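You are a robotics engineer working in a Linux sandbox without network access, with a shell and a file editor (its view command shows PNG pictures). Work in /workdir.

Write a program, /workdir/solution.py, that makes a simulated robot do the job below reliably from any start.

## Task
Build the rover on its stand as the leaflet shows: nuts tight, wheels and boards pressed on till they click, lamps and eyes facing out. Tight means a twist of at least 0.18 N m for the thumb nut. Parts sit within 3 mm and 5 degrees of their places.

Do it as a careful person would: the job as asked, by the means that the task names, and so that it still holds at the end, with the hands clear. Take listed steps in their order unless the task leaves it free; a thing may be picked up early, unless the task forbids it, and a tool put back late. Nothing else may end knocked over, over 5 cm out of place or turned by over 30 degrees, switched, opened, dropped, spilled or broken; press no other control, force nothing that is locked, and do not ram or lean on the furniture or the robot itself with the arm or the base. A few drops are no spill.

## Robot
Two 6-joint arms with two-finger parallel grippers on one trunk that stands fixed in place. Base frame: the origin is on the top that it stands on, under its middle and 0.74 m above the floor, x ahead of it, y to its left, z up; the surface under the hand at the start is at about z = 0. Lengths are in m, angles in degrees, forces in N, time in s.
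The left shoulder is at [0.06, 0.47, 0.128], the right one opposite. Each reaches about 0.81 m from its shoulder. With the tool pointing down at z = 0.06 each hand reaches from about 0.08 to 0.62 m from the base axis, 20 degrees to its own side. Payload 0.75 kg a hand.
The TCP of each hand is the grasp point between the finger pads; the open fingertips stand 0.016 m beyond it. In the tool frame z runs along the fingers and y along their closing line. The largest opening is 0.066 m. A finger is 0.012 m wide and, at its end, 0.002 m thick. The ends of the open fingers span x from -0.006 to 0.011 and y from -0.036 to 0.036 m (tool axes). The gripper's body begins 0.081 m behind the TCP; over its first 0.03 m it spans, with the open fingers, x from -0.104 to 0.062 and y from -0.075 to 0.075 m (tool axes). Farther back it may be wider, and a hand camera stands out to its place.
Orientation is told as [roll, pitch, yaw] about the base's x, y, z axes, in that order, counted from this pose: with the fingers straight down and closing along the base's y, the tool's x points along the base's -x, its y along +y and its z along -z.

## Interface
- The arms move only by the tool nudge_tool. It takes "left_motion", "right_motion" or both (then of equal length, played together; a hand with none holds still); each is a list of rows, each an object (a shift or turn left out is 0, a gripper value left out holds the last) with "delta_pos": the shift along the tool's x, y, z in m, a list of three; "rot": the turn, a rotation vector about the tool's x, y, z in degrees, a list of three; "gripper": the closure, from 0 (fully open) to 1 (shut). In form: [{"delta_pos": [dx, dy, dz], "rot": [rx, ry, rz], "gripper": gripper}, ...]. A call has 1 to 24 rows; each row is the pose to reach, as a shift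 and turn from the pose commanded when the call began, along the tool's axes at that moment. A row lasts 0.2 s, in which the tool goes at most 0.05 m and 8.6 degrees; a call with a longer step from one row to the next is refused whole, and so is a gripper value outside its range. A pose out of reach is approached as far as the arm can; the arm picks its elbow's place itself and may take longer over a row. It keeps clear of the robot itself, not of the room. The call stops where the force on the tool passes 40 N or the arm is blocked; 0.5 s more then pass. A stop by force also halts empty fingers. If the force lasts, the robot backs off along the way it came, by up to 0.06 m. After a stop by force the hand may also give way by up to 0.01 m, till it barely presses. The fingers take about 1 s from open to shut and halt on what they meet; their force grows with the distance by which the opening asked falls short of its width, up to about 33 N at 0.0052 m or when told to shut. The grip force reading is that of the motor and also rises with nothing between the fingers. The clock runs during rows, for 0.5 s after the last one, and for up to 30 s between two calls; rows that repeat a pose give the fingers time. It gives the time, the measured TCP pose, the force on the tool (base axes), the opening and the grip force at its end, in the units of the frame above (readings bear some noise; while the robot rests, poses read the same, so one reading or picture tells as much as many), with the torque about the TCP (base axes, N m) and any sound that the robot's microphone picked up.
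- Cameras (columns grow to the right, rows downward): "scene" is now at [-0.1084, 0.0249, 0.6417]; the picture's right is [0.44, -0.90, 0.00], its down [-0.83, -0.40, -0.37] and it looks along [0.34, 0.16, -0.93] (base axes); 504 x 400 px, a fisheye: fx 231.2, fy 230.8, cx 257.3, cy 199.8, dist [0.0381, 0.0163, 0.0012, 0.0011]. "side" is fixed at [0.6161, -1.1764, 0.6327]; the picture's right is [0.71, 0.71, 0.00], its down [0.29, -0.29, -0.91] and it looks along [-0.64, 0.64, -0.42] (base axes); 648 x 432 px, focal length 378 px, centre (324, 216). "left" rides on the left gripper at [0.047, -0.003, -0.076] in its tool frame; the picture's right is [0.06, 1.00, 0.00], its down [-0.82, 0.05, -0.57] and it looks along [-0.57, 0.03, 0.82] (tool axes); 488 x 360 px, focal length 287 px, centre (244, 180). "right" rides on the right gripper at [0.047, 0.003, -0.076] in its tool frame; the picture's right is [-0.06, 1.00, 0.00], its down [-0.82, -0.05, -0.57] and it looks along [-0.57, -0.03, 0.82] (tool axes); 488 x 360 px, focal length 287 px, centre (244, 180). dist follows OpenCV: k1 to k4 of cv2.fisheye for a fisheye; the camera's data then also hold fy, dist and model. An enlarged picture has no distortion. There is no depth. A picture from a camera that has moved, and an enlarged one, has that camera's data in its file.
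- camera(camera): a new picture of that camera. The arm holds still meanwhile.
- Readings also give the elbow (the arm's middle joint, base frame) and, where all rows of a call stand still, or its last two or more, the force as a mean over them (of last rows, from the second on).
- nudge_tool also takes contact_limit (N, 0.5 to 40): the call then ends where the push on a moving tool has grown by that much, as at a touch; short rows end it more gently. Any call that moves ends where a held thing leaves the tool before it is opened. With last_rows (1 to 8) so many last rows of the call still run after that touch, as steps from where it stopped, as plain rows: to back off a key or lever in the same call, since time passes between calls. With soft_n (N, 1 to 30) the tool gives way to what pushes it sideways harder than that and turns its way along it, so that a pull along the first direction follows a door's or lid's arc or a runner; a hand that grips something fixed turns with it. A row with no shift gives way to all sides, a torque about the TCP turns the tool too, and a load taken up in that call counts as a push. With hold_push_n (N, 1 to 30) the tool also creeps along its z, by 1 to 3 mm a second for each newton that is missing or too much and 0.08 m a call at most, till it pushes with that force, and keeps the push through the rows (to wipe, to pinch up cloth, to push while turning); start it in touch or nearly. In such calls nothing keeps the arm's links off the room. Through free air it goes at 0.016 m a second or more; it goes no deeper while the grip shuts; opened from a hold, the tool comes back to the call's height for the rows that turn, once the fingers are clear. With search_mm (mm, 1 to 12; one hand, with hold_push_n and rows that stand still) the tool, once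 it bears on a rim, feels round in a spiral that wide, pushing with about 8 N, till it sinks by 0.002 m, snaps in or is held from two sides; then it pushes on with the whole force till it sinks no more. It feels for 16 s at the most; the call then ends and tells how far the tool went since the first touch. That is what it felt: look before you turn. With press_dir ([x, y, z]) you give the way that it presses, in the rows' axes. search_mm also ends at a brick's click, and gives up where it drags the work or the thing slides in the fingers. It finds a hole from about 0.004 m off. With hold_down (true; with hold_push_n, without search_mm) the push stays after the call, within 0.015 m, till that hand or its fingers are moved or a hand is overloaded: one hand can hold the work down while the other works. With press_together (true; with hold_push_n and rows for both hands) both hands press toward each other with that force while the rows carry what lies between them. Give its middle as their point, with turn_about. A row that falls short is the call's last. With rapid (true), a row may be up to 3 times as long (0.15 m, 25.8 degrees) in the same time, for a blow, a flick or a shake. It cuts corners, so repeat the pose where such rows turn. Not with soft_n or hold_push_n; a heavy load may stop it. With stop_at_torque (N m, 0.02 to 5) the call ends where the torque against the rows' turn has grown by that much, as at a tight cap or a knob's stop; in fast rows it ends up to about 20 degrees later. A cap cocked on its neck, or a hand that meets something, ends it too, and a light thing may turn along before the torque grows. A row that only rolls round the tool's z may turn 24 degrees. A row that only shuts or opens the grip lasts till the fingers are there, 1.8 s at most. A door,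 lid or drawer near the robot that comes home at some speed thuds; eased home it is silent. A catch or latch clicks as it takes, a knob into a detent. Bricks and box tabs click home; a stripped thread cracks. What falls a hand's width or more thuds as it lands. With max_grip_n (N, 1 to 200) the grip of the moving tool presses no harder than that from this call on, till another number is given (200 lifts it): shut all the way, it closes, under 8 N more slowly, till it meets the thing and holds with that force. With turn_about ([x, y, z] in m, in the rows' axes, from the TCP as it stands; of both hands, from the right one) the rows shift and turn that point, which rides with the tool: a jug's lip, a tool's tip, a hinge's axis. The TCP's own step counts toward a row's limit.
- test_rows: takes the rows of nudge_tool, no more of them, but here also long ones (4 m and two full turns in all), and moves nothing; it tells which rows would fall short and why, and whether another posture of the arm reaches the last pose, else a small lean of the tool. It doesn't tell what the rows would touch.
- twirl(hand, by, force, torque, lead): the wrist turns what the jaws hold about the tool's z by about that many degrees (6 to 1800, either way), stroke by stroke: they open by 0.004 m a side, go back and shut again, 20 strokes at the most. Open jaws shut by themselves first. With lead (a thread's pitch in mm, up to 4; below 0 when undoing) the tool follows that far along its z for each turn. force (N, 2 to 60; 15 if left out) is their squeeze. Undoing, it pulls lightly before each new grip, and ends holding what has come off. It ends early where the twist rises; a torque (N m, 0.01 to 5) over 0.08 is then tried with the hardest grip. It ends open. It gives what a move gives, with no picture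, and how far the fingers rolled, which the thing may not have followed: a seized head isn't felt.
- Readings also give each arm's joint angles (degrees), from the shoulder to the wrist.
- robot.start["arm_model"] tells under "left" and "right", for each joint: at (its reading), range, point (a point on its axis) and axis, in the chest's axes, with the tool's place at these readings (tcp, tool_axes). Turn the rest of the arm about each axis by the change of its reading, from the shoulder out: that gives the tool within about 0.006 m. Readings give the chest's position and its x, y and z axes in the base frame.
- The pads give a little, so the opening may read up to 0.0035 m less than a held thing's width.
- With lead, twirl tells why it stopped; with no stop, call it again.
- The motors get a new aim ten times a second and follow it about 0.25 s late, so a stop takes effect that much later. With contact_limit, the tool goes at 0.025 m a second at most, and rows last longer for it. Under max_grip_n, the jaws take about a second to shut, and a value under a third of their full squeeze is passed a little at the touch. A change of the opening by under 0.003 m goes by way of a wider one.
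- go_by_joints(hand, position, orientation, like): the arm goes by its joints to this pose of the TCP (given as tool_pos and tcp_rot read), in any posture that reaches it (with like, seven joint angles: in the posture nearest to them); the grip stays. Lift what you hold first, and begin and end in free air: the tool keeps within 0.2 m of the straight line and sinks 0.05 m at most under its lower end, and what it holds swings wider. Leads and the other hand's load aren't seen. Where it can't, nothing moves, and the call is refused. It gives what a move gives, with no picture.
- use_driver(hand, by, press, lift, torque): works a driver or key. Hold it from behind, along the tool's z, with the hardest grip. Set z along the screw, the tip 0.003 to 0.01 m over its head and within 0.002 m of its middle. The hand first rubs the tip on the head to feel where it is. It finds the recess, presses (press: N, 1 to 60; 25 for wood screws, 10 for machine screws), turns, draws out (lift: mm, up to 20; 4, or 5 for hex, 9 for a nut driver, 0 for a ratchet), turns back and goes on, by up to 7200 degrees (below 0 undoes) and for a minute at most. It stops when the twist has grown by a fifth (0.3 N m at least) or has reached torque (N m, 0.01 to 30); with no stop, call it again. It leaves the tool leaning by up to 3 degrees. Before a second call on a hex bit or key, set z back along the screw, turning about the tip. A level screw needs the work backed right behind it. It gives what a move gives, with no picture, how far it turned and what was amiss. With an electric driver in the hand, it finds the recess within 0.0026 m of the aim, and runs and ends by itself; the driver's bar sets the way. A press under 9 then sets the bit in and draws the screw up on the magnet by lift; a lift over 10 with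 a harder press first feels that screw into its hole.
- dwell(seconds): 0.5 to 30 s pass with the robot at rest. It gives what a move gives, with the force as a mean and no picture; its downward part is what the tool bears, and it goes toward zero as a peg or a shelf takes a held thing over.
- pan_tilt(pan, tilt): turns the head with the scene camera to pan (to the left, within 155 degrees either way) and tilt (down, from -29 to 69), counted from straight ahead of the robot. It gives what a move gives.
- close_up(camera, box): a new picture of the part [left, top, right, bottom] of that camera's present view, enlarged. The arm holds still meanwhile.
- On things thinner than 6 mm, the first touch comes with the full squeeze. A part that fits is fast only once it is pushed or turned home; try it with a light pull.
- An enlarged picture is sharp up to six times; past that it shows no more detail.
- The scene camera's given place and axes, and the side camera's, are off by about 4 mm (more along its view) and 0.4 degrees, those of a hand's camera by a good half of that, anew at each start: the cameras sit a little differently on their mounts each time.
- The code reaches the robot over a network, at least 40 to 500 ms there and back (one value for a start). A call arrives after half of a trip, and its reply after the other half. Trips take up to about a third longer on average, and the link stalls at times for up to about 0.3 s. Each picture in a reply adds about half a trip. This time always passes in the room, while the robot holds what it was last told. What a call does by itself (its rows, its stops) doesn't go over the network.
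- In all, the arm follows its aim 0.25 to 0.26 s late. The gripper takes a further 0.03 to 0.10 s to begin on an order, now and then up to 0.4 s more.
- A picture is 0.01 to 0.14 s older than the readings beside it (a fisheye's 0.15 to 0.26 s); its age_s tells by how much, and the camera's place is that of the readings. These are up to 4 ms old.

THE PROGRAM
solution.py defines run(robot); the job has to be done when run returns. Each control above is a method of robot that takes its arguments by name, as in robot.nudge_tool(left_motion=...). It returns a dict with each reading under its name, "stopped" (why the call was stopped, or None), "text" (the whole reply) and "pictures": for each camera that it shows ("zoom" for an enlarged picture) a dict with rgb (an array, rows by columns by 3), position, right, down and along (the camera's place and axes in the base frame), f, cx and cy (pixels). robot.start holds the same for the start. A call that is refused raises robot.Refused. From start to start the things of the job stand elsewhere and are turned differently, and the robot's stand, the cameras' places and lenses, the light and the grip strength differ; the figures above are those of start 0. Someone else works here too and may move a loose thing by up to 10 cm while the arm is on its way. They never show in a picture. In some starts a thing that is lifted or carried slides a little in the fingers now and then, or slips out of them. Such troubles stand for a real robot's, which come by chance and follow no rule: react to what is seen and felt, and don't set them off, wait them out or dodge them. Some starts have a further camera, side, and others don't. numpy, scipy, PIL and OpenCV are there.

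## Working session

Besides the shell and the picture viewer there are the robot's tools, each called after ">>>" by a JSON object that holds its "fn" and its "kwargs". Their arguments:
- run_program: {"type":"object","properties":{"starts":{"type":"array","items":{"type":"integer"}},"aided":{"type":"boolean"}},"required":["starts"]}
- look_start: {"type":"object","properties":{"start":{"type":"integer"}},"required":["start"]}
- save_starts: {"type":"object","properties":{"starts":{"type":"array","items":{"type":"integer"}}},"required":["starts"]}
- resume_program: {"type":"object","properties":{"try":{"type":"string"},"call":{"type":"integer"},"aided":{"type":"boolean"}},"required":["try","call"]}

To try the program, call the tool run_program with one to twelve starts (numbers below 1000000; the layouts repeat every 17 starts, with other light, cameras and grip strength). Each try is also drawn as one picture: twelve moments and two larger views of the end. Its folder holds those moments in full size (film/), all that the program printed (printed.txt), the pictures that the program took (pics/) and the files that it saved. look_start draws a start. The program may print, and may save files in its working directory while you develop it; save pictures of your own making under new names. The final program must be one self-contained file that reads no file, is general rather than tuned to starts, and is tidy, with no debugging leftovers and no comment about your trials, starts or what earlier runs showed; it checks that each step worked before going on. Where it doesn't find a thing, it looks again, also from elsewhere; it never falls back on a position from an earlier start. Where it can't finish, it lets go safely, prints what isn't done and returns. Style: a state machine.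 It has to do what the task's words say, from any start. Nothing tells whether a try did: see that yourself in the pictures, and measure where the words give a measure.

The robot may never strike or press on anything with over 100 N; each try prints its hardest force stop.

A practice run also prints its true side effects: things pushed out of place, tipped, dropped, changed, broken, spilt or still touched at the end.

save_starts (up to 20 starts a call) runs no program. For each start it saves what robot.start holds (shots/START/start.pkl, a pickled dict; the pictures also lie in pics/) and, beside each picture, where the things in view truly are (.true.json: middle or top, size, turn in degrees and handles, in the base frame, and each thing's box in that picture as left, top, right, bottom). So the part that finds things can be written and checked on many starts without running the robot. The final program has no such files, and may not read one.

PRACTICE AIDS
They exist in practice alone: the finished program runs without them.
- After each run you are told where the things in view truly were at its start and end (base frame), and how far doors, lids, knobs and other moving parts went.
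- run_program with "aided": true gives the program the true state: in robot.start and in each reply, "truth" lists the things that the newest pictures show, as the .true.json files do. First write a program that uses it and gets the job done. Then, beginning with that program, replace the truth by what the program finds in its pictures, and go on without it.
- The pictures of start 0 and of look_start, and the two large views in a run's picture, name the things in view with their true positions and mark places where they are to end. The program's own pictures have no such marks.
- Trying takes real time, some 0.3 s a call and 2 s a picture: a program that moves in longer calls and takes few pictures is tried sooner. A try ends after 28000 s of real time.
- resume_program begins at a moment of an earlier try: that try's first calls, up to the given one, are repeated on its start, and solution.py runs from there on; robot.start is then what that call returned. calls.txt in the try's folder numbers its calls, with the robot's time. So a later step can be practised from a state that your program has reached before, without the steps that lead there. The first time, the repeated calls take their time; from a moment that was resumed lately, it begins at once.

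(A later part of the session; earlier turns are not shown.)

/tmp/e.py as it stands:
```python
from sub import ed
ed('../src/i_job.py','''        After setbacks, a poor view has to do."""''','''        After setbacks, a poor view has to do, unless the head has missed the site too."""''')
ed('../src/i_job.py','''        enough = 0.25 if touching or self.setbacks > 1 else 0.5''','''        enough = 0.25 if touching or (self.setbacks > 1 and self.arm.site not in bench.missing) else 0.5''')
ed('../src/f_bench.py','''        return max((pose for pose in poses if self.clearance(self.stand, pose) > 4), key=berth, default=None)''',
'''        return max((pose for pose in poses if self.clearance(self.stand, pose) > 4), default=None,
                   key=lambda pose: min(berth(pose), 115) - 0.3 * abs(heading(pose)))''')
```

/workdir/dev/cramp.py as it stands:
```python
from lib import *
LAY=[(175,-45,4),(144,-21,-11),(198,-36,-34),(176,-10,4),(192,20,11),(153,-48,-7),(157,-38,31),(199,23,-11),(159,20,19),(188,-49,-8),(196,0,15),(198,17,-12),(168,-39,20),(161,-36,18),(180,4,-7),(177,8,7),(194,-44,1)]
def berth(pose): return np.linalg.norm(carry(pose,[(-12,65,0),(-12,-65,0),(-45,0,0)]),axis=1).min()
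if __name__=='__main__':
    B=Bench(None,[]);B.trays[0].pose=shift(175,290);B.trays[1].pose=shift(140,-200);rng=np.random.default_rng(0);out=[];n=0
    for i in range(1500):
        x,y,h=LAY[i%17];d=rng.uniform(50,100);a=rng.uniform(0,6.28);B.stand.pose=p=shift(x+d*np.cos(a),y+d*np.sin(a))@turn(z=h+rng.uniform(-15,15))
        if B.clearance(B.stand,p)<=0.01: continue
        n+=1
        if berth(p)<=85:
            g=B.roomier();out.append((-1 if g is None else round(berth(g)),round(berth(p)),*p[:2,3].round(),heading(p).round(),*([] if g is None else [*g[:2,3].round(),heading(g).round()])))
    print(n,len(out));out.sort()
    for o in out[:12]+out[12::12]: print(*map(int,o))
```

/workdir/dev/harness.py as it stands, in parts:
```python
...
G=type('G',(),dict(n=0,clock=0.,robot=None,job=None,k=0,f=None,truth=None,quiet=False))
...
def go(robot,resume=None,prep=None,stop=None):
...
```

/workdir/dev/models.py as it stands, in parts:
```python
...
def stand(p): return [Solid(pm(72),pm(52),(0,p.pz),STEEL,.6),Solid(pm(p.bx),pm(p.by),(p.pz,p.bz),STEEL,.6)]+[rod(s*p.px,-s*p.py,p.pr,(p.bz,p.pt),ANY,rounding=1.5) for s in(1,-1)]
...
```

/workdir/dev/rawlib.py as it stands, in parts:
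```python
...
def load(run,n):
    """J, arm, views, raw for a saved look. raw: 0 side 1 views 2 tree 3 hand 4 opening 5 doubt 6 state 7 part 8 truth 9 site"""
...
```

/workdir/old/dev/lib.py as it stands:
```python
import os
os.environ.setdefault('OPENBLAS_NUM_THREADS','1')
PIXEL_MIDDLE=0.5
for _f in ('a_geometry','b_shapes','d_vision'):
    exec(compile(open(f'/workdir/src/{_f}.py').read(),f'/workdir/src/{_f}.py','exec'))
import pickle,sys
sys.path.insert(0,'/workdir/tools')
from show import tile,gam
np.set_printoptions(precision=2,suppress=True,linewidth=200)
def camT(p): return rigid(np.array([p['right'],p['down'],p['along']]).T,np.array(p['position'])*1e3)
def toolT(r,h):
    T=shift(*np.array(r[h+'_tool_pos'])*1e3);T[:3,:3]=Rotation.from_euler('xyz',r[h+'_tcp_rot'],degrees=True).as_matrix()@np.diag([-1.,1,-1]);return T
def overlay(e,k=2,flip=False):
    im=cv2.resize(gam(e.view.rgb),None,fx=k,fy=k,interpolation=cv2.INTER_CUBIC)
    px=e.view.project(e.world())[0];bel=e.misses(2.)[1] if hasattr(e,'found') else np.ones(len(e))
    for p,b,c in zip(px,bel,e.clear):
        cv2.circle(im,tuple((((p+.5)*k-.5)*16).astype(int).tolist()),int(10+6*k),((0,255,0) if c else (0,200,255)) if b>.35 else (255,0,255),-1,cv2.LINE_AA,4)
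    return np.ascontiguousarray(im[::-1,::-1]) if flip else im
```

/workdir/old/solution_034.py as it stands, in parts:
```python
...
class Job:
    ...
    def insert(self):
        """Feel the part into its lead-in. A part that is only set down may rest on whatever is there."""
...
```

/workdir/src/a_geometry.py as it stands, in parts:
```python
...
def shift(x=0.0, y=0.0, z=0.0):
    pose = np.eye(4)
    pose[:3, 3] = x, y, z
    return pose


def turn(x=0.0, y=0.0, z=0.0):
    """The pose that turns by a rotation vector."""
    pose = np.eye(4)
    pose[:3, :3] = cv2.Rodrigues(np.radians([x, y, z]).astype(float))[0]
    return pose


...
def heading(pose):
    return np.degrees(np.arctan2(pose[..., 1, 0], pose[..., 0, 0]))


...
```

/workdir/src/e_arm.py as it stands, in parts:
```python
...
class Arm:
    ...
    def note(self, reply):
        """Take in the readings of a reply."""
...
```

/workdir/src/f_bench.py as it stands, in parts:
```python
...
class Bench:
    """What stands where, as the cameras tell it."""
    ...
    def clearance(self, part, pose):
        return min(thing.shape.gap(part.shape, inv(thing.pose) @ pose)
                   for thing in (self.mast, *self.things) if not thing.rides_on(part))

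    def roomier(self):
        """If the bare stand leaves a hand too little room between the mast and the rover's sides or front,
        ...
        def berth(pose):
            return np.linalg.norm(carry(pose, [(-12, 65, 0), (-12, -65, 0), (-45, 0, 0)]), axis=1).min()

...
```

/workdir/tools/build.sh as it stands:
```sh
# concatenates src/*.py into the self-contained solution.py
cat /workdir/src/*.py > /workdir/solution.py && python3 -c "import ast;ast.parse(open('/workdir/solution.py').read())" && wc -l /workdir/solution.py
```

```bash
cd /workdir; cat src/e_arm.py; cat dev/mock.py; cat tools/stub.py
```

```text
# ---------------------------------------------------------------- the arms
# A hand's frame lies between the fingertips: y along the closing line, z up the fingers,
# x away from the hand's camera.

TCP_TO_HAND = shift(2.9, 0, 16) @ turn(y=180)


def tcp_pose(reply, side):
    axes = Rotation.from_euler('xyz', reply[side + '_tcp_rot'], degrees=True).as_matrix()
    return rigid(axes, np.multiply(reply[side + '_tool_pos'], 1e3)) @ turn(y=180)


def camera_pose(picture):
    return rigid(np.transpose([picture['right'], picture['down'], picture['along']]),
                 np.multiply(picture['position'], 1e3))


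class Chain:
    """The kinematics of an arm's six joints."""

    JOINTS = [0, 1, 3, 4, 5, 6]
    LINK_KG = np.array([0, 0.8, 0.32, 0.41, 0.12, 0.65])

    def __init__(self, model, chest):
        self.at, self.limits = (np.array(model[key])[self.JOINTS] for key in ('at', 'range'))
        self.points = (np.array(model['point'])[self.JOINTS] + chest) * 1e3
        self.axes = unit(np.array(model['axis'])[self.JOINTS])
        self.hand = rigid(np.transpose(model['tool_axes']), np.add(model['tcp'], chest) * 1e3) @ TCP_TO_HAND
        self.sense = np.sign(dot(self.axes[5], self.hand[:3, 2]))  # which way the last joint turns the hand

    def links(self, joints):
        """The hand's pose, and a point on each joint's axis with that axis."""
        pose, points, axes = np.eye(4), [], []
        for point, axis, angle in zip(self.points, self.axes, joints - self.at):
            points.append(carry(pose, point))
            axes.append(pose[:3, :3] @ axis)
            pose = pose @ pivot(point, axis * angle)
        return pose @ self.hand, np.array(points), np.array(axes)

    def forward(self, joints):
        return self.links(joints)[0]

    def jacobian(self, joints):
        """The hand's pose, and its motion along and about its own axes for a degree of each joint."""
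        pose, points, axes = self.links(joints)
        rotation = pose[:3, :3]
        return pose, np.hstack([np.radians(np.cross(axes, pose[:3, 3] - points)) @ rotation, axes @ rotation]).T

    def inverse(self, goal, joints):
        for _ in range(25):
            pose, jacobian = self.jacobian(joints)
            miss = untwist(inv(pose) @ goal)
            if np.abs(miss).max() < 2e-3:
                break
            change = np.linalg.solve(jacobian.T @ jacobian + 1e-4 * np.eye(6), jacobian.T @ miss)
            joints = joints + change / max(1, np.abs(change).max() / 25)
        return joints

    def loads(self, joints):
        """The torque of the arm's weight about each joint, in N m."""
        _, points, axes = self.links(joints)
        middles = (points + np.vstack([points[1:], points[-1:]])) / 2
        levers = np.array([self.LINK_KG[j:] @ (middles[j:] - points[j]) for j in range(6)])
        return dot(np.cross(levers, [0, 0, -9.81e-3]), axes)


class Calibration:
    """A Kalman filter for where a hand truly is: it learns each joint's offset and sag, the
    shoulder's place, and a rest that holds only near the present posture."""

    OFFSET, SAG, SHOULDER, REST = slice(0, 6), slice(6, 12), slice(12, 15), slice(15, 21)
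    REST_DOUBT = np.array([1, 1, 1, 0.2, 0.2, 0.25])
    PLAY = np.array([0.15, 0.15, 0.15, 0.05, 0.05, 0.05])

    def __init__(self, kinematics, joints):
        self.chain, self.joints, self.state = kinematics, joints, np.zeros(21)
        self.state[self.SAG] = 0, 0.03, 0.2, 0, 0, 0
        self.covariance = np.diag(np.r_[[2.5] * 6, 0.01, 0.1, 0.3, 1, 1, 0.01, 6, 6, 3, self.REST_DOUBT] ** 2)

    def bend(self, joints):
        return self.state[self.OFFSET] + self.state[self.SAG] * self.chain.loads(joints)

    def pose(self, joints):
        return (shift(*self.state[self.SHOULDER]) @ self.chain.forward(joints + self.bend(joints))
                @ twist(self.state[self.REST]))

    def inverse(self, pose, joints):
        goal = shift(*-self.state[self.SHOULDER]) @ pose @ inv(twist(self.state[self.REST]))
        bent = self.chain.inverse(goal, joints + self.bend(joints))
        return bent - self.bend(bent - self.bend(bent))

    def slopes(self, joints):
        pose, jacobian = self.chain.jacobian(joints + self.bend(joints))
        return np.hstack([jacobian, jacobian * self.chain.loads(joints),
                          np.vstack([pose[:3, :3].T, np.zeros((3, 3))]), np.eye(6)])

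    def covariance_at(self, joints):
        """The covariance, grown by the way gone since the last look."""
        way = norm((joints - self.joints) * [1, 1, 1, 0.5, 0.5, 0.3])
        return self.covariance + np.diag(np.r_[np.zeros(15), self.REST_DOUBT ** 2 * (1 - np.exp(-way / 20))])

    def doubt(self, joints):
        slopes = self.slopes(joints)
        return np.sqrt(np.diag(slopes @ self.covariance_at(joints) @ slopes.T))

    def unsettle(self, point, place, angle):
        """Allow for the site being off by about `place`, and turned about `point` by about `angle`."""
        ways = np.zeros((3, 21))
        ways[:2, self.SHOULDER] = place * np.eye(2, 3)
        ways[2, 0] = angle
        ways[2, self.SHOULDER] = np.radians(angle) * np.cross(self.chain.axes[0], self.chain.points[0] - point)
        self.covariance = self.covariance + ways.T @ ways

    def learn(self, joints, seen, covariance):
        before, self.covariance, self.joints = self.state, self.covariance_at(joints), joints
        for _ in range(3):
            slopes = self.slopes(self.joints)
            miss = untwist(inv(self.pose(self.joints)) @ seen) + slopes @ (self.state - before)
            gain = self.covariance @ slopes.T @ np.linalg.inv(
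                slopes @ self.covariance @ slopes.T + covariance + np.diag(self.PLAY ** 2))
            self.state = before + gain @ miss
        self.covariance = (np.eye(21) - gain @ slopes) @ self.covariance


class Trouble(Exception):
    """Something did not work out."""


class Stopped(Trouble):
    """A move ended early."""


class Link:
    """Calls the robot and keeps the sounds that it tells of."""

    def __init__(self, robot):
        self.robot, self.start, self.sounds = robot, robot.start, []

    def call(self, control, **arguments):
        try:
            reply = getattr(self.robot, control)(**arguments)
        except self.robot.Refused as refusal:
            raise Trouble(f'{control} was refused: {refusal}') from refusal
        self.sounds += re.findall(r'\w+', ' '.join(re.findall(r'heard: (.*)', reply['text'])))
        return reply


class Arm:
    """Moves a hand to true poses, leading each joint by what weight and friction hold back."""

    OPEN = 66.0
    LEAST_ELBOW_BEND = 27.0
    WALL_Y = 548.0  # the left elbow must stay short of the wall
    MAST_BERTH = 160.0  # how far a swinging hand keeps from the head's mast

    def __init__(self, link, side):
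        self.link, self.side, start = link, side, link.start
        self.chain = Chain(start['arm_model'][side], start['chest position'])
        self.joints = np.array(start[side + '_joint angles'])[Chain.JOINTS]
        self.calibration, self.sites, self.site = Calibration(self.chain, self.joints), {}, None
        self.hand = Body(side + ' hand', shape=GRIPPER_BODY)
        mount = inv(tcp_pose(start, side) @ TCP_TO_HAND) @ camera_pose(start['pictures'][side])
        self.camera = Body(side, self.hand, mount)
        self.pads = Body('pads', self.hand)  # what a held part rides on
        self.fingers = [Body('finger', self.hand, shape=finger_shape(s)) for s in (1, -1)]
        self.home = shift(340, np.sign(self.chain.points[0, 1]) * 380, 190)  # out of the head's view
        self.aim, self.trim, self.known = self.joints, np.zeros(6), set()
        self.note(start)

    def note(self, reply):
        """Take in the readings of a reply."""
        self.reply = reply
        rounded = np.array(reply[self.side + '_joint angles'])[Chain.JOINTS]
        pose, jacobian = self.chain.jacobian(rounded)
        weights = 1 / np.array([0.12, 0.12, 0.12, 0.04, 0.04, 0.04])
        miss, jacobian = untwist(inv(pose) @ tcp_pose(reply, self.side) @ TCP_TO_HAND) * weights, jacobian.T * weights
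        self.joints = rounded + np.linalg.solve(jacobian @ jacobian.T + np.eye(6) / 0.04 ** 2, jacobian @ miss)
        self.hand.pose = self.calibration.pose(self.joints)
        self.set_opening(reply[self.side + '_gripper_width'] * 1e3)

    def work_at(self, site):
        """From now on, reckon the hand's pose against this tray or stand."""
        if site not in self.sites:
            self.sites[site] = copy.copy(self.calibration)
            self.sites[site].unsettle(site.pose[:3, 3], 3, 1)
        self.site, self.calibration = site, self.sites[site]
        self.note(self.reply)

    def set_opening(self, opening):
        self.opening = opening
        for finger, s in zip(self.fingers, (1, -1)):
            finger.local = shift(y=s * opening / 2)

    def reset_aim(self):
        """Give the motors a known aim at the present pose, unless that is too near the robot's body."""
        self.aim = self.joints + self.drag(self.joints)[0]
        tcp = self.chain.forward(self.aim) @ inv(TCP_TO_HAND) @ turn(y=180)
        with suppress(Trouble):
            self.note(self.link.call(
                'go_by_joints', hand=self.side, position=(tcp[:3, 3] / 1e3).tolist(),
                orientation=Rotation.from_matrix(tcp[:3, :3]).as_euler('xyz', degrees=True).tolist(),
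                like=list(self.reply[self.side + '_joint angles'])))

    # Postures

    def span(self, pose):
        """How far a pose is from the shoulder, as seen from above."""
        return norm((pose[:3, 3] - self.chain.points[0])[:2])

    def distance(self, pose):
        """The span, and a little more while the arm is parked."""
        return self.span(pose) + 100 * self.is_parked()

    def is_parked(self):
        return norm((self.hand.pose - self.home)[:3, 3]) < 60

    def posture(self, pose):
        """The joint readings, elbow up, that put the hand at a pose."""
        out = pose[:3, 3] - self.chain.points[0]
        seed = np.array([np.degrees(np.arctan2(out[1], out[0])) * self.chain.axes[0, 2], 0, 100, 0, 80, 0])
        seed[5] = heading(inv(self.chain.forward(seed)) @ pose) * self.chain.sense
        joints = self.calibration.inverse(pose, seed)
        return np.r_[joints[:5], wrap(joints[5])]

    def strain(self, joints, pose):
        """1 where a pose stretches the arm or bends its wrist too far, -1 where its elbow nears the wall."""
        if (joints[2] < self.LEAST_ELBOW_BEND or joints[4] > self.chain.limits[4, 1] - 3
                or norm((self.calibration.pose(joints) - pose)[:3, 3]) > 1):
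            return 1
        return -int(self.chain.links(joints + self.calibration.bend(joints))[1][2, 1] > self.WALL_Y)

    def reaches(self, pose, spare=4.0):
        joints, (least, most) = self.posture(pose), self.chain.limits.T
        return not self.strain(joints, pose) and bool(np.all((joints > least + spare) & (joints < most - spare)))

    def may_pass(self, poses):
        """Whether the robot would let the hand be aimed through these poses."""
        text = self.link.call('test_rows', **{self.side + '_motion': self.rows(poses)})['text']
        return 'fall short' not in text or ('another posture' in text and "robot's body" not in text)

    def clears_body(self, pose):
        """Whether the robot would let the hand go to a pose, with a little to spare."""
        joints, parked = self.posture(pose), self.posture(self.home)
        turning = [self.chain.forward(np.r_[parked[:5], angle]) for angle in np.linspace(self.aim[5], joints[5], 4)]
        offsets = (0, 0, 60), *product((-3.5, 3.5), (-3.5, 3.5), [-2])
        return self.may_pass(turning + [shift(*offset) @ self.chain.forward(joints) for offset in offsets])

    def leaned(self, pose):
        """The pose, leaned about the fingertips as far as it takes to ease the arm."""
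        across = np.cross([0, 0, 1], unit((self.chain.points[0] - pose[:3, 3]) * [1, 1, 0]))
        for _ in range(20):
            strain = self.strain(self.posture(pose), pose)
            if not strain:
                break
            pose = pivot(pose[:3, 3], across * 3 * strain) @ pose
        return pose

    def line(self, joints, goal):
        """Postures along the straight line from a posture to a pose."""
        first = self.calibration.pose(joints)
        way, postures = untwist(inv(first) @ goal), [joints]
        for share in np.linspace(0, 1, 2 + int(np.abs(way).max() / 6))[1:]:
            postures.append(self.calibration.inverse(first @ twist(way * share), postures[-1]))
        return postures

    def swing(self, joints, goal):
        """Postures along a level arc from a posture to a pose; a long one goes wide round the mast."""
        first, last, postures = self.calibration.pose(joints), self.posture(goal), []
        berth = self.MAST_BERTH * (norm(untwist(inv(first) @ goal) * [1, 1, 0, 1, 1, 2]) > 60)
        for between, height in zip(np.linspace(joints, last, 9), np.linspace(first[2, 3], goal[2, 3], 9)):
            pose = self.calibration.pose(between)
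            outward = unit(pose[:2, 3]) * max(0, berth - norm(pose[:2, 3]))
            postures.append(self.calibration.inverse(self.leaned(shift(*outward, height - pose[2, 3]) @ pose), between))
        return postures + [last]

    def paced(self, postures, step):
        """One posture for each row: at most `step` mm apart, and closer at both ends."""
        poses = [self.chain.forward(joints) for joints in postures]
        ways = np.array([untwist(inv(a) @ b) for a, b in zip(poses, poses[1:])])
        gone = np.r_[0, np.cumsum(np.maximum(np.linalg.norm(ways[:, :3], axis=1),
                                             np.linalg.norm(ways[:, 3:], axis=1) * max(1, step / 7.2)))]
        for count in range(1, 400):
            ramp = np.minimum(np.arange(count), 8)
            steps = np.minimum(step, np.minimum(4 * 2.5 ** ramp, 1.5 * 2.5 ** ramp[::-1]))
            if steps.sum() >= gone[-1]:
                break
        marks = np.cumsum(steps) / steps.sum() * gone[-1]
        return list(np.transpose([np.interp(marks, gone, column) for column in np.transpose(postures)]))

    # Aims

    def drag(self, joints):
        """The middle and the half width of the range in which each motor's aim leaves its joint at rest."""
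        loads = self.chain.loads(joints)
        return (self.trim - 0.11 * loads - [0, 0.24, 0, 0, 0, 0],
                0.07 * np.abs(loads) + [0.1, 0.28, 0.1, 0.12, 0.15, 0.1])

    def rows(self, poses):
        """Poses as rows from the present aim. Their turns go on past half a turn."""
        back, rows, rot = TCP_TO_HAND @ inv(self.chain.forward(self.aim)), [], np.zeros(3)
        for pose in poses:
            move, short_way = np.split(untwist(back @ pose @ inv(TCP_TO_HAND)), 2)
            long_way = short_way - 360 * unit(short_way)
            rot = long_way if norm(long_way - rot) < norm(short_way - rot) else short_way
            rows.append({'delta_pos': (move / 1e3).tolist(), 'rot': rot.tolist()})
        return rows

    def send(self, aims, opening=None, **options):
        """Give the motors these aims, one for each row."""
        queue, before, pace = [], self.aim, 3 if options.get('rapid') else 1
        for aim in aims:
            way = untwist(inv(self.chain.forward(before)) @ self.chain.forward(aim))
            queue += list(np.linspace(before, aim, 2 + int(max(norm(way[:3]) / 44, norm(way[3:]) / 8.2) / pace))[1:])
            before = aim
        for first in range(0, len(queue), 24):
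            batch = queue[first:first + 24]
            rows = self.rows([self.chain.forward(aim) for aim in batch])
            if opening is not None:
                rows[0]['gripper'] = float(np.clip(1 - opening / self.OPEN, 0, 1))
            self.note(self.link.call('nudge_tool', **{self.side + '_motion': rows}, **options))
            self.aim = batch[-1]
            if self.reply['stopped'] or re.search('commanded pose|out of reach', self.reply['text']):
                self.aim = self.joints
                raise Stopped(self.reply['stopped'] or 'out of reach')

    def follow(self, postures, opening=None, **options):
        """Go through postures, one for each row."""
        aims, before = [], self.joints
        lead = self.aim - self.joints - self.drag(self.joints)[0]
        for joints in postures:
            middle, friction = self.drag(joints)
            lead = np.clip(np.clip(lead, -friction, friction) + 8 * (joints - before), -friction, friction)
            before = joints
            aims.append(joints + middle + lead)
        self.send(aims, opening, **options)

    # Moves

    def move(self, goal, step=20.0, opening=None, free=True, **options):
        """Go straight to a pose. What a move through free air misses trims the next."""
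        postures = self.paced(self.line(self.joints, goal), step)
        self.follow(postures, opening, **options)
        if free:
            self.trim = np.clip(0.9 * self.trim + 0.35 * (postures[-1] - self.joints), -0.5, 0.5)

    def travel(self, goal, height, opening=None):
        """Rise to a height, swing over, and come down to a pose."""
        here = self.hand.pose
        postures = self.line(self.joints, self.leaned(shift(z=max(0, height - here[2, 3])) @ here))
        postures += self.swing(postures[-1], self.leaned(shift(z=max(0, height - goal[2, 3])) @ goal))
        postures += self.line(postures[-1], self.leaned(goal))
        self.trim = self.trim / 2
        self.follow(self.paced(postures, 36), opening)

    def wiggle(self, goal, way, radius):
        """Circle round a pose, across a way, and end in its middle."""
        first = unit(np.cross(way, [0.3, 0.5, 0.8]))
        postures = [self.joints]
        for row in range(1, 23):
            out = radius * np.sin(np.pi * row / 22) * (np.cos(row) * first + np.sin(row) * np.cross(way, first))
            postures.append(self.calibration.inverse(shift(*out) @ goal, postures[-1]))
        self.follow(postures[1:])

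    def settle(self, goal, across, along, way=(0, 0, 1), tries=6):
        """Move to a pose again and again till the hand is near enough, across and along a way."""
        for _ in range(tries):
            miss = goal[:3, 3] - self.hand.pose[:3, 3]
            turned = norm(untwist(inv(goal) @ self.hand.pose)[3:])
            if norm(np.cross(miss, way)) < across and abs(dot(miss, way)) < along and turned < 0.8:
                break
            self.move(goal, 2)

    def relax(self):
        """Take off any push."""
        self.send(np.linspace(self.aim, self.joints + self.drag(self.joints)[0], 3)[1:])

    def grip(self, opening, **options):
        self.send([self.aim] * 2, opening, **options)

    # The wrist. Its angles count anticlockwise as seen from above.

    def wrist(self, joints):
        return self.chain.sense * joints[5]

    def rolled(self, wrist):
        """The present aim with the wrist at an angle."""
        return np.r_[self.aim[:5], self.chain.sense * wrist]

    def roll(self, wrist, opening, **options):
        """Set the opening, then turn the wrist alone to an angle."""
        aims = np.linspace(self.aim, self.rolled(wrist), 2 + int(abs(wrist - self.wrist(self.aim)) / 23))
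        self.send(aims, opening, rapid=True, **options)

    def farthest_roll(self, most):
        """The angle to which the wrist can go, by up to `most`, before the hand nears the head's mast."""
        wrist, nearer = self.wrist(self.aim), shift(*-6 * unit(self.hand.pose[:2, 3]))
        for by in most * np.array([1, 0.8, 0.6, 0.4]):
            angles = wrist + np.linspace(0, by, 21)[1:]
            if self.may_pass([nearer @ self.chain.forward(self.rolled(angle)) for angle in angles]):
                return wrist + by
        return wrist + 0.2 * most

    def twist(self):
        """The torque that the wrist bears beyond its friction, from its motor and from its lag, in N m."""
        return (self.reply[self.side + '_wrist_torque'][2] + 0.125 * self.wrist(self.joints - self.aim)) / 2 - 0.06
# kinematic mock robot with a flat-shaded renderer: catches code errors offline. usage: mock.py START [regex of parts] [drop:part:rest ...]
import harness,shutil
from lib import *
Bench.label=lambda *a:0
rng=np.random.default_rng(0)
def render(scene,pose,f,cx,cy,w,h):
    k=1.5;u,v=np.meshgrid((np.arange(int(w/k))+.5)*w/int(w/k),(np.arange(int(h/k))+.5)*h/int(h/k));rays=unit(np.stack([(u-cx)/f,(v-cy)/f,u*0+1],-1).reshape(-1,3))@pose[:3,:3].T
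    d,wh,so,col=cast(scene[::-1],pose[:3,3],rays);P=(rays*np.minimum(d,2000)[:,None]).reshape(*u.shape,3)
    n=unit(np.cross(np.gradient(P,axis=0),np.gradient(P,axis=1)));im=np.nan_to_num(col,nan=165).reshape(P.shape)*(.85+.15*np.abs(n[...,2:]))
    return np.clip(cv2.resize(im,(w,h),interpolation=cv2.INTER_LINEAR)+rng.normal(0,1.5,(h,w,3)),0,255).astype(np.uint8)
class Mock:
    class Refused(Exception): pass
    def __init__(s,st,drops={}):
        import dry
        J=dry.job(st);s.start=J.link.start;s.B=J.bench;s.A={a.side:a for a in J.arms};s.held={};s.sounds=[];s.latched=set();s.turn={};s.drops=drops;s.clock=0
        for a in J.arms: a.calibration.state[:6]=rng.normal(0,.7,6);a.T=0;a.hand.pose=a.calibration.pose(a.joints)
    def reply(s,stopped=None):
        s.clock+=1;r=dict(stopped=stopped,text='heard: '+', '.join(s.sounds) if s.sounds else '',clock=s.clock);s.sounds=[]
        for k,a in s.A.items():
            t=a.chain.forward(a.joints)@inv(TCP_TO_HAND)@turn(y=180)
            r.update({k+'_tool_pos':t[:3,3]/1e3,k+'_tcp_rot':Rotation.from_matrix(t[:3,:3]).as_euler('xyz',degrees=True),k+'_joint angles':np.insert(a.joints,2,0).round(1),k+'_gripper_width':a.opening/1e3,k+'_ft_force':[0,0,0],k+'_wrist_torque':[0,0,a.T],k+'_finger_force':0})
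        return r
    def seat(s,p): st=next(x for x in LEAFLET if x.part==p.name);b=s.B.named[st.base];return st,b,b.pose@st.seat
    def to(s,a,pose):
        q6=a.joints[5];a.aim=a.chain.inverse(pose,a.aim);a.joints=a.aim-a.drag(a.aim)[0]+np.clip(a.joints-a.aim+a.drag(a.aim)[0],-a.drag(a.aim)[1],a.drag(a.aim)[1]);a.hand.pose=a.calibration.pose(a.joints);p=s.held.get(a.side);a.T=0
        if not p: return
        st,b,seat=s.seat(p);way=b.pose[:3,:3]@st.way;d=(seat-p.pose)[:3,3];floor=6.2 if st.finish=='screw' else 0
        if p.parent is not a.hand:
            s.turn[p]=s.turn.get(p,0)+(q6-a.joints[5])*a.chain.sense;p.pose=seat@shift(z=max(0,6.2-s.turn[p]/360));a.T=max(0,s.turn[p]-2200)*.04;return
        over=floor-dot(d,way) if norm(np.cross(d,way))<4 else 0
        if norm(np.cross(d,way))>=4:
            way=np.array([0,0,-1.]);k=s.B.packed(p);over=k[2,3]-p.pose[2,3] if norm((k-p.pose)[:2,3])<5 and lean(p.pose)<5 else s.B.ground(p.middle[:2])-carry(p.pose,p.shape.corner)[:,2].min()
        elif over>0 and st.finish=='press' and p not in s.latched: s.latched.add(p);s.sounds+=['snap']+['pop']*(p.name=='green board');s.latched-={s.B.named['computer']} if p.name=='green board' else set()
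        if over>0: a.hand.pose=shift(*-over*way)@a.hand.pose;a.joints=a.calibration.inverse(a.hand.pose,a.joints)
        if p.name in s.drops and p.pose[2,3]>60:
            m=p.middle[:2]+rng.normal(0,8,2);rest=p.shape.resting_poses()[s.drops.pop(p.name)];p.attach(None);s.held.pop(a.side);a.set_opening(0)
            for _ in range(300):
                p.pose=shift(*m,s.B.ground(m))@turn(z=rng.uniform(-180,180))@rest;m=m+rng.normal(0,5,2)
                if s.B.is_free(p,p.pose): break
            harness.say('MOCK drop',p.middle.round(),untwist(p.pose)[3:].round());return 'the held thing left the tool'
    def nudge_tool(s,left_motion=None,right_motion=None,**k):
        a=s.A['left' if left_motion else 'right'];rows=left_motion or right_motion;assert len(rows)<=24;t=a.chain.forward(a.aim)@inv(TCP_TO_HAND)
        for r in rows:
            if 'gripper' in r: s.grip(a,66*(1-r['gripper']))
            stop=s.to(a,t@twist(np.r_[np.multiply(r['delta_pos'],1e3),r['rot']])@TCP_TO_HAND)
            if stop: return s.reply(stop)
        return s.reply()
    def grip(s,a,o):
        p=s.held.get(a.side)
        if o>0:
            a.set_opening(o)
            if p:
                st,b,seat=s.seat(p);near=norm((seat-p.pose)[:3,3]);p.attach(b if near<9 else None);s.held.pop(a.side)
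                if near<3: p.pose=seat
        elif not p:
            w=a.opening;a.set_opening(0);D={p:[min(cast([p],carry(a.hand.pose,[x,w/2*k,1]),-k*a.hand.pose[None,:3,1])[0][0] for x in(-4,0,4)) for k in(1,-1)] for p in s.B.parts}
            for p,d in sorted(D.items(),key=lambda x:sum(x[1])):
                if sum(d)<w:
                    a.set_opening((41 if p.name=='chassis' else w-sum(d))-1);s.held[a.side]=p;st,b,seat=s.seat(p)
                    if st.finish=='press' and p.parent is b and p not in s.latched: s.latched.add(p);s.sounds+=['snap']
                    if not(st.finish=='screw' and p.parent is b): p.attach(a.hand);p.local=shift(y=(d[0]-d[1])/2*(p.name!='chassis'))@p.local
                    break
    def go_by_joints(s,hand,position,orientation,like):
        s.to(s.A[hand],tcp_pose({hand+'_tcp_rot':orientation,hand+'_tool_pos':position},hand)@TCP_TO_HAND);return s.reply()
    def pan_tilt(s,**k): return s.reply()
    dwell=pan_tilt
    def test_rows(s,**k): return {'text':'every row is in reach'}
    def camera(s,camera,box=None):
        pose=s.B.head.pose if camera=='scene' else s.A[camera].camera.pose;p=dict(s.start['pictures'][camera]);h,w=p['rgb'].shape[:2]
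        if box and camera=='scene':
            d=np.array([(box[0]+box[2])/2-p['cx'],(box[1]+box[3])/2-p['cy']])/p['f'];d=d*np.tan(norm(d))/norm(d);w=h=504;p.update(f=760,cx=252-760*d[0],cy=252-760*d[1])
        elif box: k=w/(box[2]-box[0]);p.update(f=p['f']*k,cx=(p['cx']-box[0])*k,cy=(p['cy']-box[1])*k)
        p.update(position=pose[:3,3]/1e3,right=pose[:3,0],down=pose[:3,1],along=pose[:3,2])
        if box or camera!='scene': p['rgb']=render(s.B.scene+[f for a in s.A.values() for f in a.fingers],pose,p['f'],p['cx'],p['cy'],w,h)
        return dict(text='',pictures={'zoom' if box else camera:p})
    close_up=camera
if __name__=='__main__':
    st=int(sys.argv[1]);d=f'/workdir/runs/mock_start{st}';shutil.rmtree(d,ignore_errors=True);os.makedirs(d);os.chdir(d)
    M=Mock(st,{x.split(':')[0]:int(x.split(':')[1]) for x in sys.argv[3:]})
    def prep(J):
        J.todo=[t for t in J.todo if re.search(sys.argv[2] if len(sys.argv)>2 else '',t.part)]
        for t in LEAFLET[:LEAFLET.index(J.todo[-1])]:
            if t not in J.todo:
                for B in(J.bench,M.B): B.named[t.part].parent=B.named[t.base];B.named[t.part].local=t.seat
        import lib;lib.LEAFLET=LEAFLET[:LEAFLET.index(J.todo[-1])+1]
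    harness.go(M,prep=prep)
import sys
sys.path.insert(0,'/workdir/dev')
import harness
def run(robot): harness.go(robot,stop=lambda J:harness.G.clock>2700 or J.setbacks>5)
```

```bash
cd /workdir; sed -i "s#'../src/i_job.py'#'i_job'#; s#'../src/f_bench.py'#'f_bench'#" /tmp/e.py; cd tools; PYTHONPATH=. python3 /tmp/e.py; cd ../dev; python3 cramp.py; cat > /tmp/t.py <<'EOF'
from lib import *
from cramp import berth
B=Bench(None,[]);B.trays[0].pose=shift(175,290);B.trays[1].pose=shift(140,-200)
for x,y,h in (62.6,-68.9,37),(70,-69,37),(70,-69,1),(70,-69,20):
    B.stand.pose=p=shift(x,y)@turn(z=h);g=B.roomier();print(berth(p),B.clearance(B.stand,p),None if g is None else (g[:2,3],heading(g),berth(g)))
EOF
PYTHONPATH=. python3 /tmp/t.py; cat ../runs/034_start123/printed.txt | tail -40; ls ../runs/034_start123; cat refind.py
```

```text
928 43
114 57 77 -90 16 116 -97 -4
114 57 93 -74 27 132 -81 7
114 74 118 10 3 158 17 3
115 75 106 56 19 146 56 -1
115 75 117 24 5 157 24 -5
115 75 117 28 11 157 28 1
115 75 119 6 10 159 13 0
115 78 117 37 21 157 30 1
115 78 122 4 13 160 -10 3
115 78 122 15 4 160 1 4
116 61 105 -67 35 142 -80 15
116 67 105 -62 26 131 -93 6
116 73 114 -31 -14 140 -62 6
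116 84 117 53 21 155 40 1
117 84 127 4 -12 161 -16 -2
Setback (acquaint, chassis): the hand does not see what it should
Setback (acquaint, chassis): the hand does not see what it should
Setback (acquaint, chassis): the hand does not see what it should
Setback (acquaint, chassis): the hand does not see what it should
Setback (acquaint, chassis): the hand does not see what it should
Setback (acquaint, chassis): the hand does not see what it should
Setback (acquaint, chassis): the hand does not see what it should
Setback (inspect, chassis): it is not in its place
Setback (approach, chassis): the hand does not see what it should
Setback (approach, chassis): the hand does not see what it should
Not done: chassis, right motor, left motor, right wheel, left wheel, rear spacer, front spacer, battery, deck, rear nut, front nut, computer, green board, purple board, blue board, left light bar, right light bar, range finder
calls.txt
film
film.png
pics
printed.txt
solution.py
# replays survey + first refind from a run's saved pictures
from lib import *
import json
from PIL import Image
class L:
    def __init__(s,run):
        fs=sorted(glob.glob(f'/workdir/runs/{run}/pics/*.json'),key=lambda f:int(f.split('/')[-1].split('_')[0]));s.q=[];on=False
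        for f in fs:
            n=f.split('/')[-1]
            if n.startswith('000') or 'true' in n: continue
            if 'zoom' not in n: on='scene' in n
            if on: s.q.append(f)
    def call(s,c,**k):
        f=s.q.pop(0);p=json.load(open(f));p['rgb']=np.array(Image.open(f[:-5]+'.png').convert('RGB'))
        return {'pictures':{'scene':p,'zoom':p}}
B=Bench(L(sys.argv[1]),[]);print(B.survey(),B.stand.pose[:3,3],heading(B.stand.pose));ims=[]
sw=Bench.sweep
def sweep(s,site,chart,*a):
    sw(s,site,chart,*a);print('sweep',site.pose[:3,3],heading(site.pose),chart.match(s.group(site),WOOD,5)[0]);ims.append(cv2.resize(gam(chart.image.astype(np.uint8))[::-1,::-1],None,fx=2,fy=2))
Bench.sweep=sweep
lo=Bench.locate
def locate(s,*a,**k):
    f=lo(s,*a,**k);print('locate',s.stand.pose[:3,3],heading(s.stand.pose),f.match());ims.append(overlay(f.edges[0],1));return f
Bench.locate=locate
B.refind(B.stand);print(B.stand.pose[:3,3],heading(B.stand.pose))
tile(ims,['']*len(ims),'/workdir/tmp/a.png',len(ims))Traceback (most recent call last):
  File "/tmp/t.py", line 1, in <module>
    from lib import *
  File "/workdir/dev/lib.py", line 4, in <module>
    exec(compile(open(_f).read(),_f,'exec'))
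    ~~~~^^^^^^^^^^^^^^^^^^^^^^^^^^^^^^^^^^^^
  File "/workdir/src/a_geometry.py", line 15, in <module>
    import cv2
ModuleNotFoundError: No module named 'cv2'
```

```bash
cd /workdir/dev; echo $PYTHONPATH; cp /tmp/t.py t.py; python3 t.py; rm t.py; python3 refind.py 034_start123; cat dry.py | head -30
```

```text
27.916167539334687 -5.2976737585196005 (array([100.19, -82.58]), np.float64(17.000000000000004), np.float64(73.70080337585864))
32.320593831990216 -0.7628389686185102 (array([109.39, -75.95]), np.float64(17.000000000000004), np.float64(80.7854187014028))
57.02373482213608 -7.6 (array([100.64, -94.71]), np.float64(1.0), np.float64(92.48629451025039))
38.42233259074464 -7.6 (array([100.64, -94.71]), np.float64(4.4537702247934176e-15), np.float64(93.48870654347375))
True [149.48 -36.85   0.  ] 31.197493259303407
sweep [ 65.74 -70.54   0.  ] 38.197493259303414 0.53275245
locate [ 62.59 -68.86   0.  ] 37.22625836696709 (np.float64(0.8119098001113477), np.float64(147.9786868531845))
[ 62.59 -68.86   0.  ] 37.22625836696709
# plan every step offline on logged surveys
from lib import *
class Replay:
    Refused=KeyError
    def __init__(s,L): s.L=L;s.start=L[0][2];s.i=2
    def camera(s,**k): s.i+=1;return s.L[s.i-1][2]
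    close_up=camera
    def test_rows(s,**k): return {'text':'every'}
def job(st):
    L=pickle.load(open(f'/workdir/runs/008_start{st}/log.pkl','rb'));J=Job(Replay(L));assert J.bench.survey();return J
def solve(J,step):
    o='';part=J.bench.named[step.part]
    for _ in range(4):
        p=Planner(J.bench,step).plan()
        if not p: o+='NONE';break
        part.local=part.local@p.like;a=part.pose@p.hold;part.parent=J.bench.named[p.step.base];part.local=p.step.seat;b=part.pose@p.hold
        o+=f'{p.arm.side[0]}{heading(a):.0f}/{lean(a):.0f}>{heading(b):.0f}/{lean(b):.0f}'.replace('/0','')+('' if p.width==step.grips[0].width else '*')
        if p.step is step: break
        o+='@%.0f,%.0f;'%tuple(part.pose[:2,3])
    part.parent=J.bench.named[step.base];part.local=step.seat
    return o
if __name__=='__main__':
  for st in map(int,sys.argv[1:]):
    J=job(st);t=time.time();o=[''.join(w[:3] for w in s.part.split())+':'+solve(J,s) for s in LEAFLET]
    print(st,'%.0fs'%(time.time()-t),' '.join(o),flush=True)
```

```bash
cd /workdir/dev; timeout 500 python3 mock.py 3 'chassis|right motor' 2>&1 | tail -5; cd ..; cat > solution.py <<'EOF'
import sys
sys.path.insert(0,'/workdir/dev')
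import harness
def run(robot): harness.go(robot,stop=lambda J:harness.G.clock>2700 or J.setbacks>5 or J.todo[0].part!='chassis')
EOF
```

```text
The rover is built.
real 14 left 0
```

View /workdir/tmp/a.png

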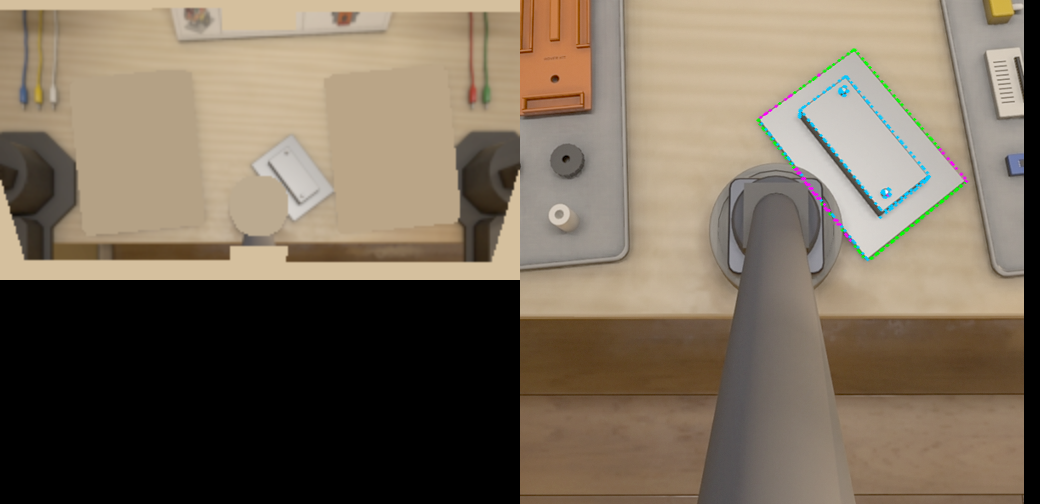

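>>> {"fn": "run_program", "kwargs": {"starts": [123,6,10]}}

```text
start 123: the program ran to its end; ended at 74 s after 59 calls; force stops 0; side effects: none; picture: runs/035_start123/film.png
truly, at the start (base frame, m): build stand middle [0.157, -0.038, 0.02], turned -59.0 degrees; rover chassis middle [0.168, 0.292, 0.04], turned -85.0 degrees; battery pack middle [0.024, 0.296, 0.019], turned -85.0 degrees; rover deck middle [0.176, 0.19, 0.019], turned -85.0 degrees; range finder middle [0.068, -0.327, 0.018], turned -84.0 degrees; drive motor middle [0.221, -0.26, 0.015], turned 6.0 degrees; deck spacer middle [0.007, 0.216, 0.021], turned -85.0 degrees; light bar middle [0.012, -0.232, 0.013], turned -174.0 degrees; drive motor middle [0.215, -0.198, 0.015], turned 6.0 degrees; deck spacer middle [0.012, 0.164, 0.021], turned -85.0 degrees; light bar middle [0.02, -0.322, 0.013], turned -174.0 degrees; drive wheel middle [0.137, -0.337, 0.034], turned 6.0 degrees; drive wheel middle [0.227, -0.329, 0.034], turned 5.0 degrees; thumb nut middle [0.055, 0.221, 0.011], turned -85.0 degrees; thumb nut middle [0.06, 0.169, 0.011], turned -85.0 degrees; computer module middle [0.127, -0.197, 0.012], turned -84.0 degrees
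truly, at the end (base frame, m): build stand middle [0.157, -0.038, 0.02], turned -59.0 degrees; rover chassis middle [0.16, -0.036, 0.049], turned -59.0 degrees; battery pack middle [0.024, 0.296, 0.019], turned -85.0 degrees; rover deck middle [0.176, 0.19, 0.019], turned -85.0 degrees; range finder middle [0.068, -0.327, 0.018], turned -84.0 degrees; drive motor middle [0.221, -0.26, 0.015], turned 6.0 degrees; deck spacer middle [0.007, 0.216, 0.021], turned -85.0 degrees; light bar middle [0.012, -0.232, 0.013], turned -174.0 degrees; drive motor middle [0.215, -0.198, 0.015], turned 6.0 degrees; deck spacer middle [0.012, 0.164, 0.021], turned -85.0 degrees; light bar middle [0.02, -0.322, 0.013], turned -174.0 degrees; drive wheel middle [0.137, -0.337, 0.034], turned 6.0 degrees; drive wheel middle [0.227, -0.329, 0.034], turned 5.0 degrees; thumb nut middle [0.055, 0.221, 0.011], turned -85.0 degrees; thumb nut middle [0.06, 0.169, 0.011], turned -85.0 degrees; computer module middle [0.127, -0.197, 0.012], turned -84.0 degrees
FAILED choose right motor SystemError('stop')
real 100 left 17

start 6: the program ran to its end; ended at 58 s after 61 calls; force stops 0; side effects: none; picture: runs/035_start6/film.png
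truly, at the start (base frame, m): build stand middle [0.159, 0.02, 0.02], turned -71.0 degrees; rover chassis middle [0.193, 0.276, 0.04], turned -88.0 degrees; battery pack middle [0.049, 0.287, 0.019], turned -88.0 degrees; rover deck middle [0.195, 0.173, 0.019], turned -88.0 degrees; range finder middle [0.057, -0.309, 0.018], turned -99.0 degrees; drive motor middle [0.222, -0.283, 0.015], turned -9.0 degrees; deck spacer middle [0.028, 0.209, 0.021], turned -88.0 degrees; light bar middle [0.026, -0.202, 0.013], turned 171.0 degrees; drive motor middle [0.232, -0.222, 0.015], turned -9.0 degrees; deck spacer middle [0.03, 0.157, 0.021], turned -88.0 degrees; light bar middle [0.011, -0.291, 0.013], turned 171.0 degrees; drive wheel middle [0.121, -0.336, 0.034], turned -9.0 degrees; drive wheel middle [0.209, -0.352, 0.034], turned -9.0 degrees; thumb nut middle [0.076, 0.21, 0.011], turned -88.0 degrees; thumb nut middle [0.078, 0.159, 0.011], turned -88.0 degrees; computer module middle [0.146, -0.198, 0.012], turned -99.0 degrees
truly, at the end (base frame, m): build stand middle [0.159, 0.02, 0.02], turned -71.0 degrees; rover chassis middle [0.162, 0.021, 0.049], turned -71.0 degrees; battery pack middle [0.049, 0.287, 0.019], turned -88.0 degrees; rover deck middle [0.195, 0.173, 0.019], turned -88.0 degrees; range finder middle [0.057, -0.309, 0.018], turned -99.0 degrees; drive motor middle [0.222, -0.283, 0.015], turned -9.0 degrees; deck spacer middle [0.028, 0.209, 0.021], turned -88.0 degrees; light bar middle [0.026, -0.202, 0.013], turned 171.0 degrees; drive motor middle [0.232, -0.222, 0.015], turned -9.0 degrees; deck spacer middle [0.03, 0.157, 0.021], turned -88.0 degrees; light bar middle [0.011, -0.291, 0.013], turned 171.0 degrees; drive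 wheel middle [0.121, -0.336, 0.034], turned -9.0 degrees; drive wheel middle [0.209, -0.352, 0.034], turned -9.0 degrees; thumb nut middle [0.076, 0.21, 0.011], turned -88.0 degrees; thumb nut middle [0.078, 0.158, 0.011], turned -88.0 degrees; computer module middle [0.146, -0.198, 0.012], turned -99.0 degrees
FAILED choose right motor SystemError('stop')
real 85 left 17

start 10: the program ran to its end; ended at 81 s after 80 calls; force stops 0; side effects: none; picture: runs/035_start10/film.png
truly, at the start (base frame, m): build stand middle [0.168, -0.039, 0.02], turned -70.0 degrees; rover chassis middle [0.191, 0.297, 0.04], turned -90.0 degrees; battery pack middle [0.048, 0.314, 0.019], turned -90.0 degrees; rover deck middle [0.189, 0.194, 0.019], turned -90.0 degrees; range finder middle [0.089, -0.326, 0.018], turned -90.0 degrees; drive motor middle [0.247, -0.273, 0.015], turned 0.0 degrees; deck spacer middle [0.024, 0.236, 0.021], turned -90.0 degrees; light bar middle [0.041, -0.226, 0.013], turned -180.0 degrees; drive motor middle [0.247, -0.211, 0.015], turned 0.0 degrees; deck spacer middle [0.024, 0.184, 0.021], turned -90.0 degrees; light bar middle [0.041, -0.316, 0.013], turned -180.0 degrees; drive wheel middle [0.156, -0.342, 0.034], turned 0.0 degrees; drive wheel middle [0.246, -0.342, 0.034], turned 0.0 degrees; thumb nut middle [0.072, 0.236, 0.011], turned -90.0 degrees; thumb nut middle [0.072, 0.184, 0.011], turned -90.0 degrees; computer module middle [0.159, -0.201, 0.012], turned -90.0 degrees
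truly, at the end (base frame, m): build stand middle [0.215, 0.049, 0.02], turned -74.0 degrees; rover chassis middle [0.219, 0.05, 0.049], turned -74.0 degrees; battery pack middle [0.048, 0.314, 0.019], turned -90.0 degrees; rover deck middle [0.189, 0.194, 0.019], turned -90.0 degrees; range finder middle [0.089, -0.326, 0.018], turned -90.0 degrees; drive motor middle [0.247, -0.273, 0.015], turned 0.0 degrees; deck spacer middle [0.024, 0.236, 0.021], turned -90.0 degrees; light bar middle [0.041, -0.226, 0.013], turned -180.0 degrees; drive motor middle [0.247, -0.211, 0.015], turned 0.0 degrees; deck spacer middle [0.024, 0.184, 0.021], turned -90.0 degrees; light bar middle [0.041, -0.316, 0.013], turned -180.0 degrees; drive wheel middle [0.156, -0.342, 0.034], turned 0.0 degrees; drive wheel middle [0.246, -0.342, 0.034], turned 0.0 degrees; thumb nut middle [0.072, 0.236, 0.011], turned -90.0 degrees; thumb nut middle [0.072, 0.184, 0.011], turned -90.0 degrees; computer module middle [0.159, -0.201, 0.012], turned -90.0 degrees
Setback (acquaint, chassis): the hand does not see what it should
FAILED choose right motor SystemError('stop')
real 107 left 17
```

```bash
cd /workdir; head -50 runs/034_start123/calls.txt | cut -c1-150; ls shots | head -30
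```

```text
1 1.3 s pan_tilt
2 2.3 s go_by_joints
3 4.8 s nudge_tool
4 5.0 s camera
5 5.4 s close_up
6 6.6 s go_by_joints
7 9.0 s nudge_tool
8 9.3 s camera
9 9.7 s close_up
10 10.1 s camera
11 10.5 s close_up
12 10.9 s close_up
13 11.3 s close_up
14 14.4 s test_rows
15 14.7 s test_rows
16 17.9 s nudge_tool
17 18.2 s camera
18 18.7 s test_rows
19 19.0 s test_rows
20 22.6 s nudge_tool
21 22.9 s camera
22 25.3 s nudge_tool
23 25.5 s camera
24 26.8 s go_by_joints
25 28.0 s nudge_tool
26 30.2 s nudge_tool
27 35.2 s nudge_tool
28 36.2 s go_by_joints
29 36.5 s camera
30 36.9 s close_up
31 37.3 s close_up
32 37.7 s close_up
33 38.6 s camera
34 39.0 s close_up
35 39.5 s test_rows
36 39.7 s test_rows
37 44.8 s nudge_tool
38 45.0 s camera
39 46.4 s go_by_joints
40 47.6 s nudge_tool
41 49.8 s nudge_tool
42 54.8 s nudge_tool
43 55.8 s go_by_joints
44 56.1 s camera
45 56.5 s close_up
46 56.9 s close_up
47 57.2 s close_up
48 58.1 s camera
49 58.5 s close_up
50 59.0 s test_rows
0
1
10
11
12
13
14
15
16
2
3
4
5
6
7
8
9
```

>>> {"fn": "save_starts", "kwargs": {"starts": [123]}}

```text
shots/123: start.pkl, pics/000_scene.true.json, pics/000_right.true.json, pics/000_left.true.json, pics/000_side.true.json
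```

```bash
cd /workdir; cat > solution.py <<'EOF'
import sys,pickle
sys.path.insert(0,'/workdir/dev')
import harness
class P:
    def __init__(s,r): s.r=r;s.start=pickle.load(open('/workdir/shots/123/start.pkl','rb'))
    def __getattr__(s,n): return getattr(s.r,n)
def run(robot):
    def prep(J):
        for a in J.arms: a.note(robot.start)
    harness.go(P(robot),prep=prep,stop=lambda J:harness.G.clock>2700 or J.setbacks>5 or J.todo[0].part=='rear spacer')
EOF
cp solution.py tools/resume123.py
```

```text
(no output)
```

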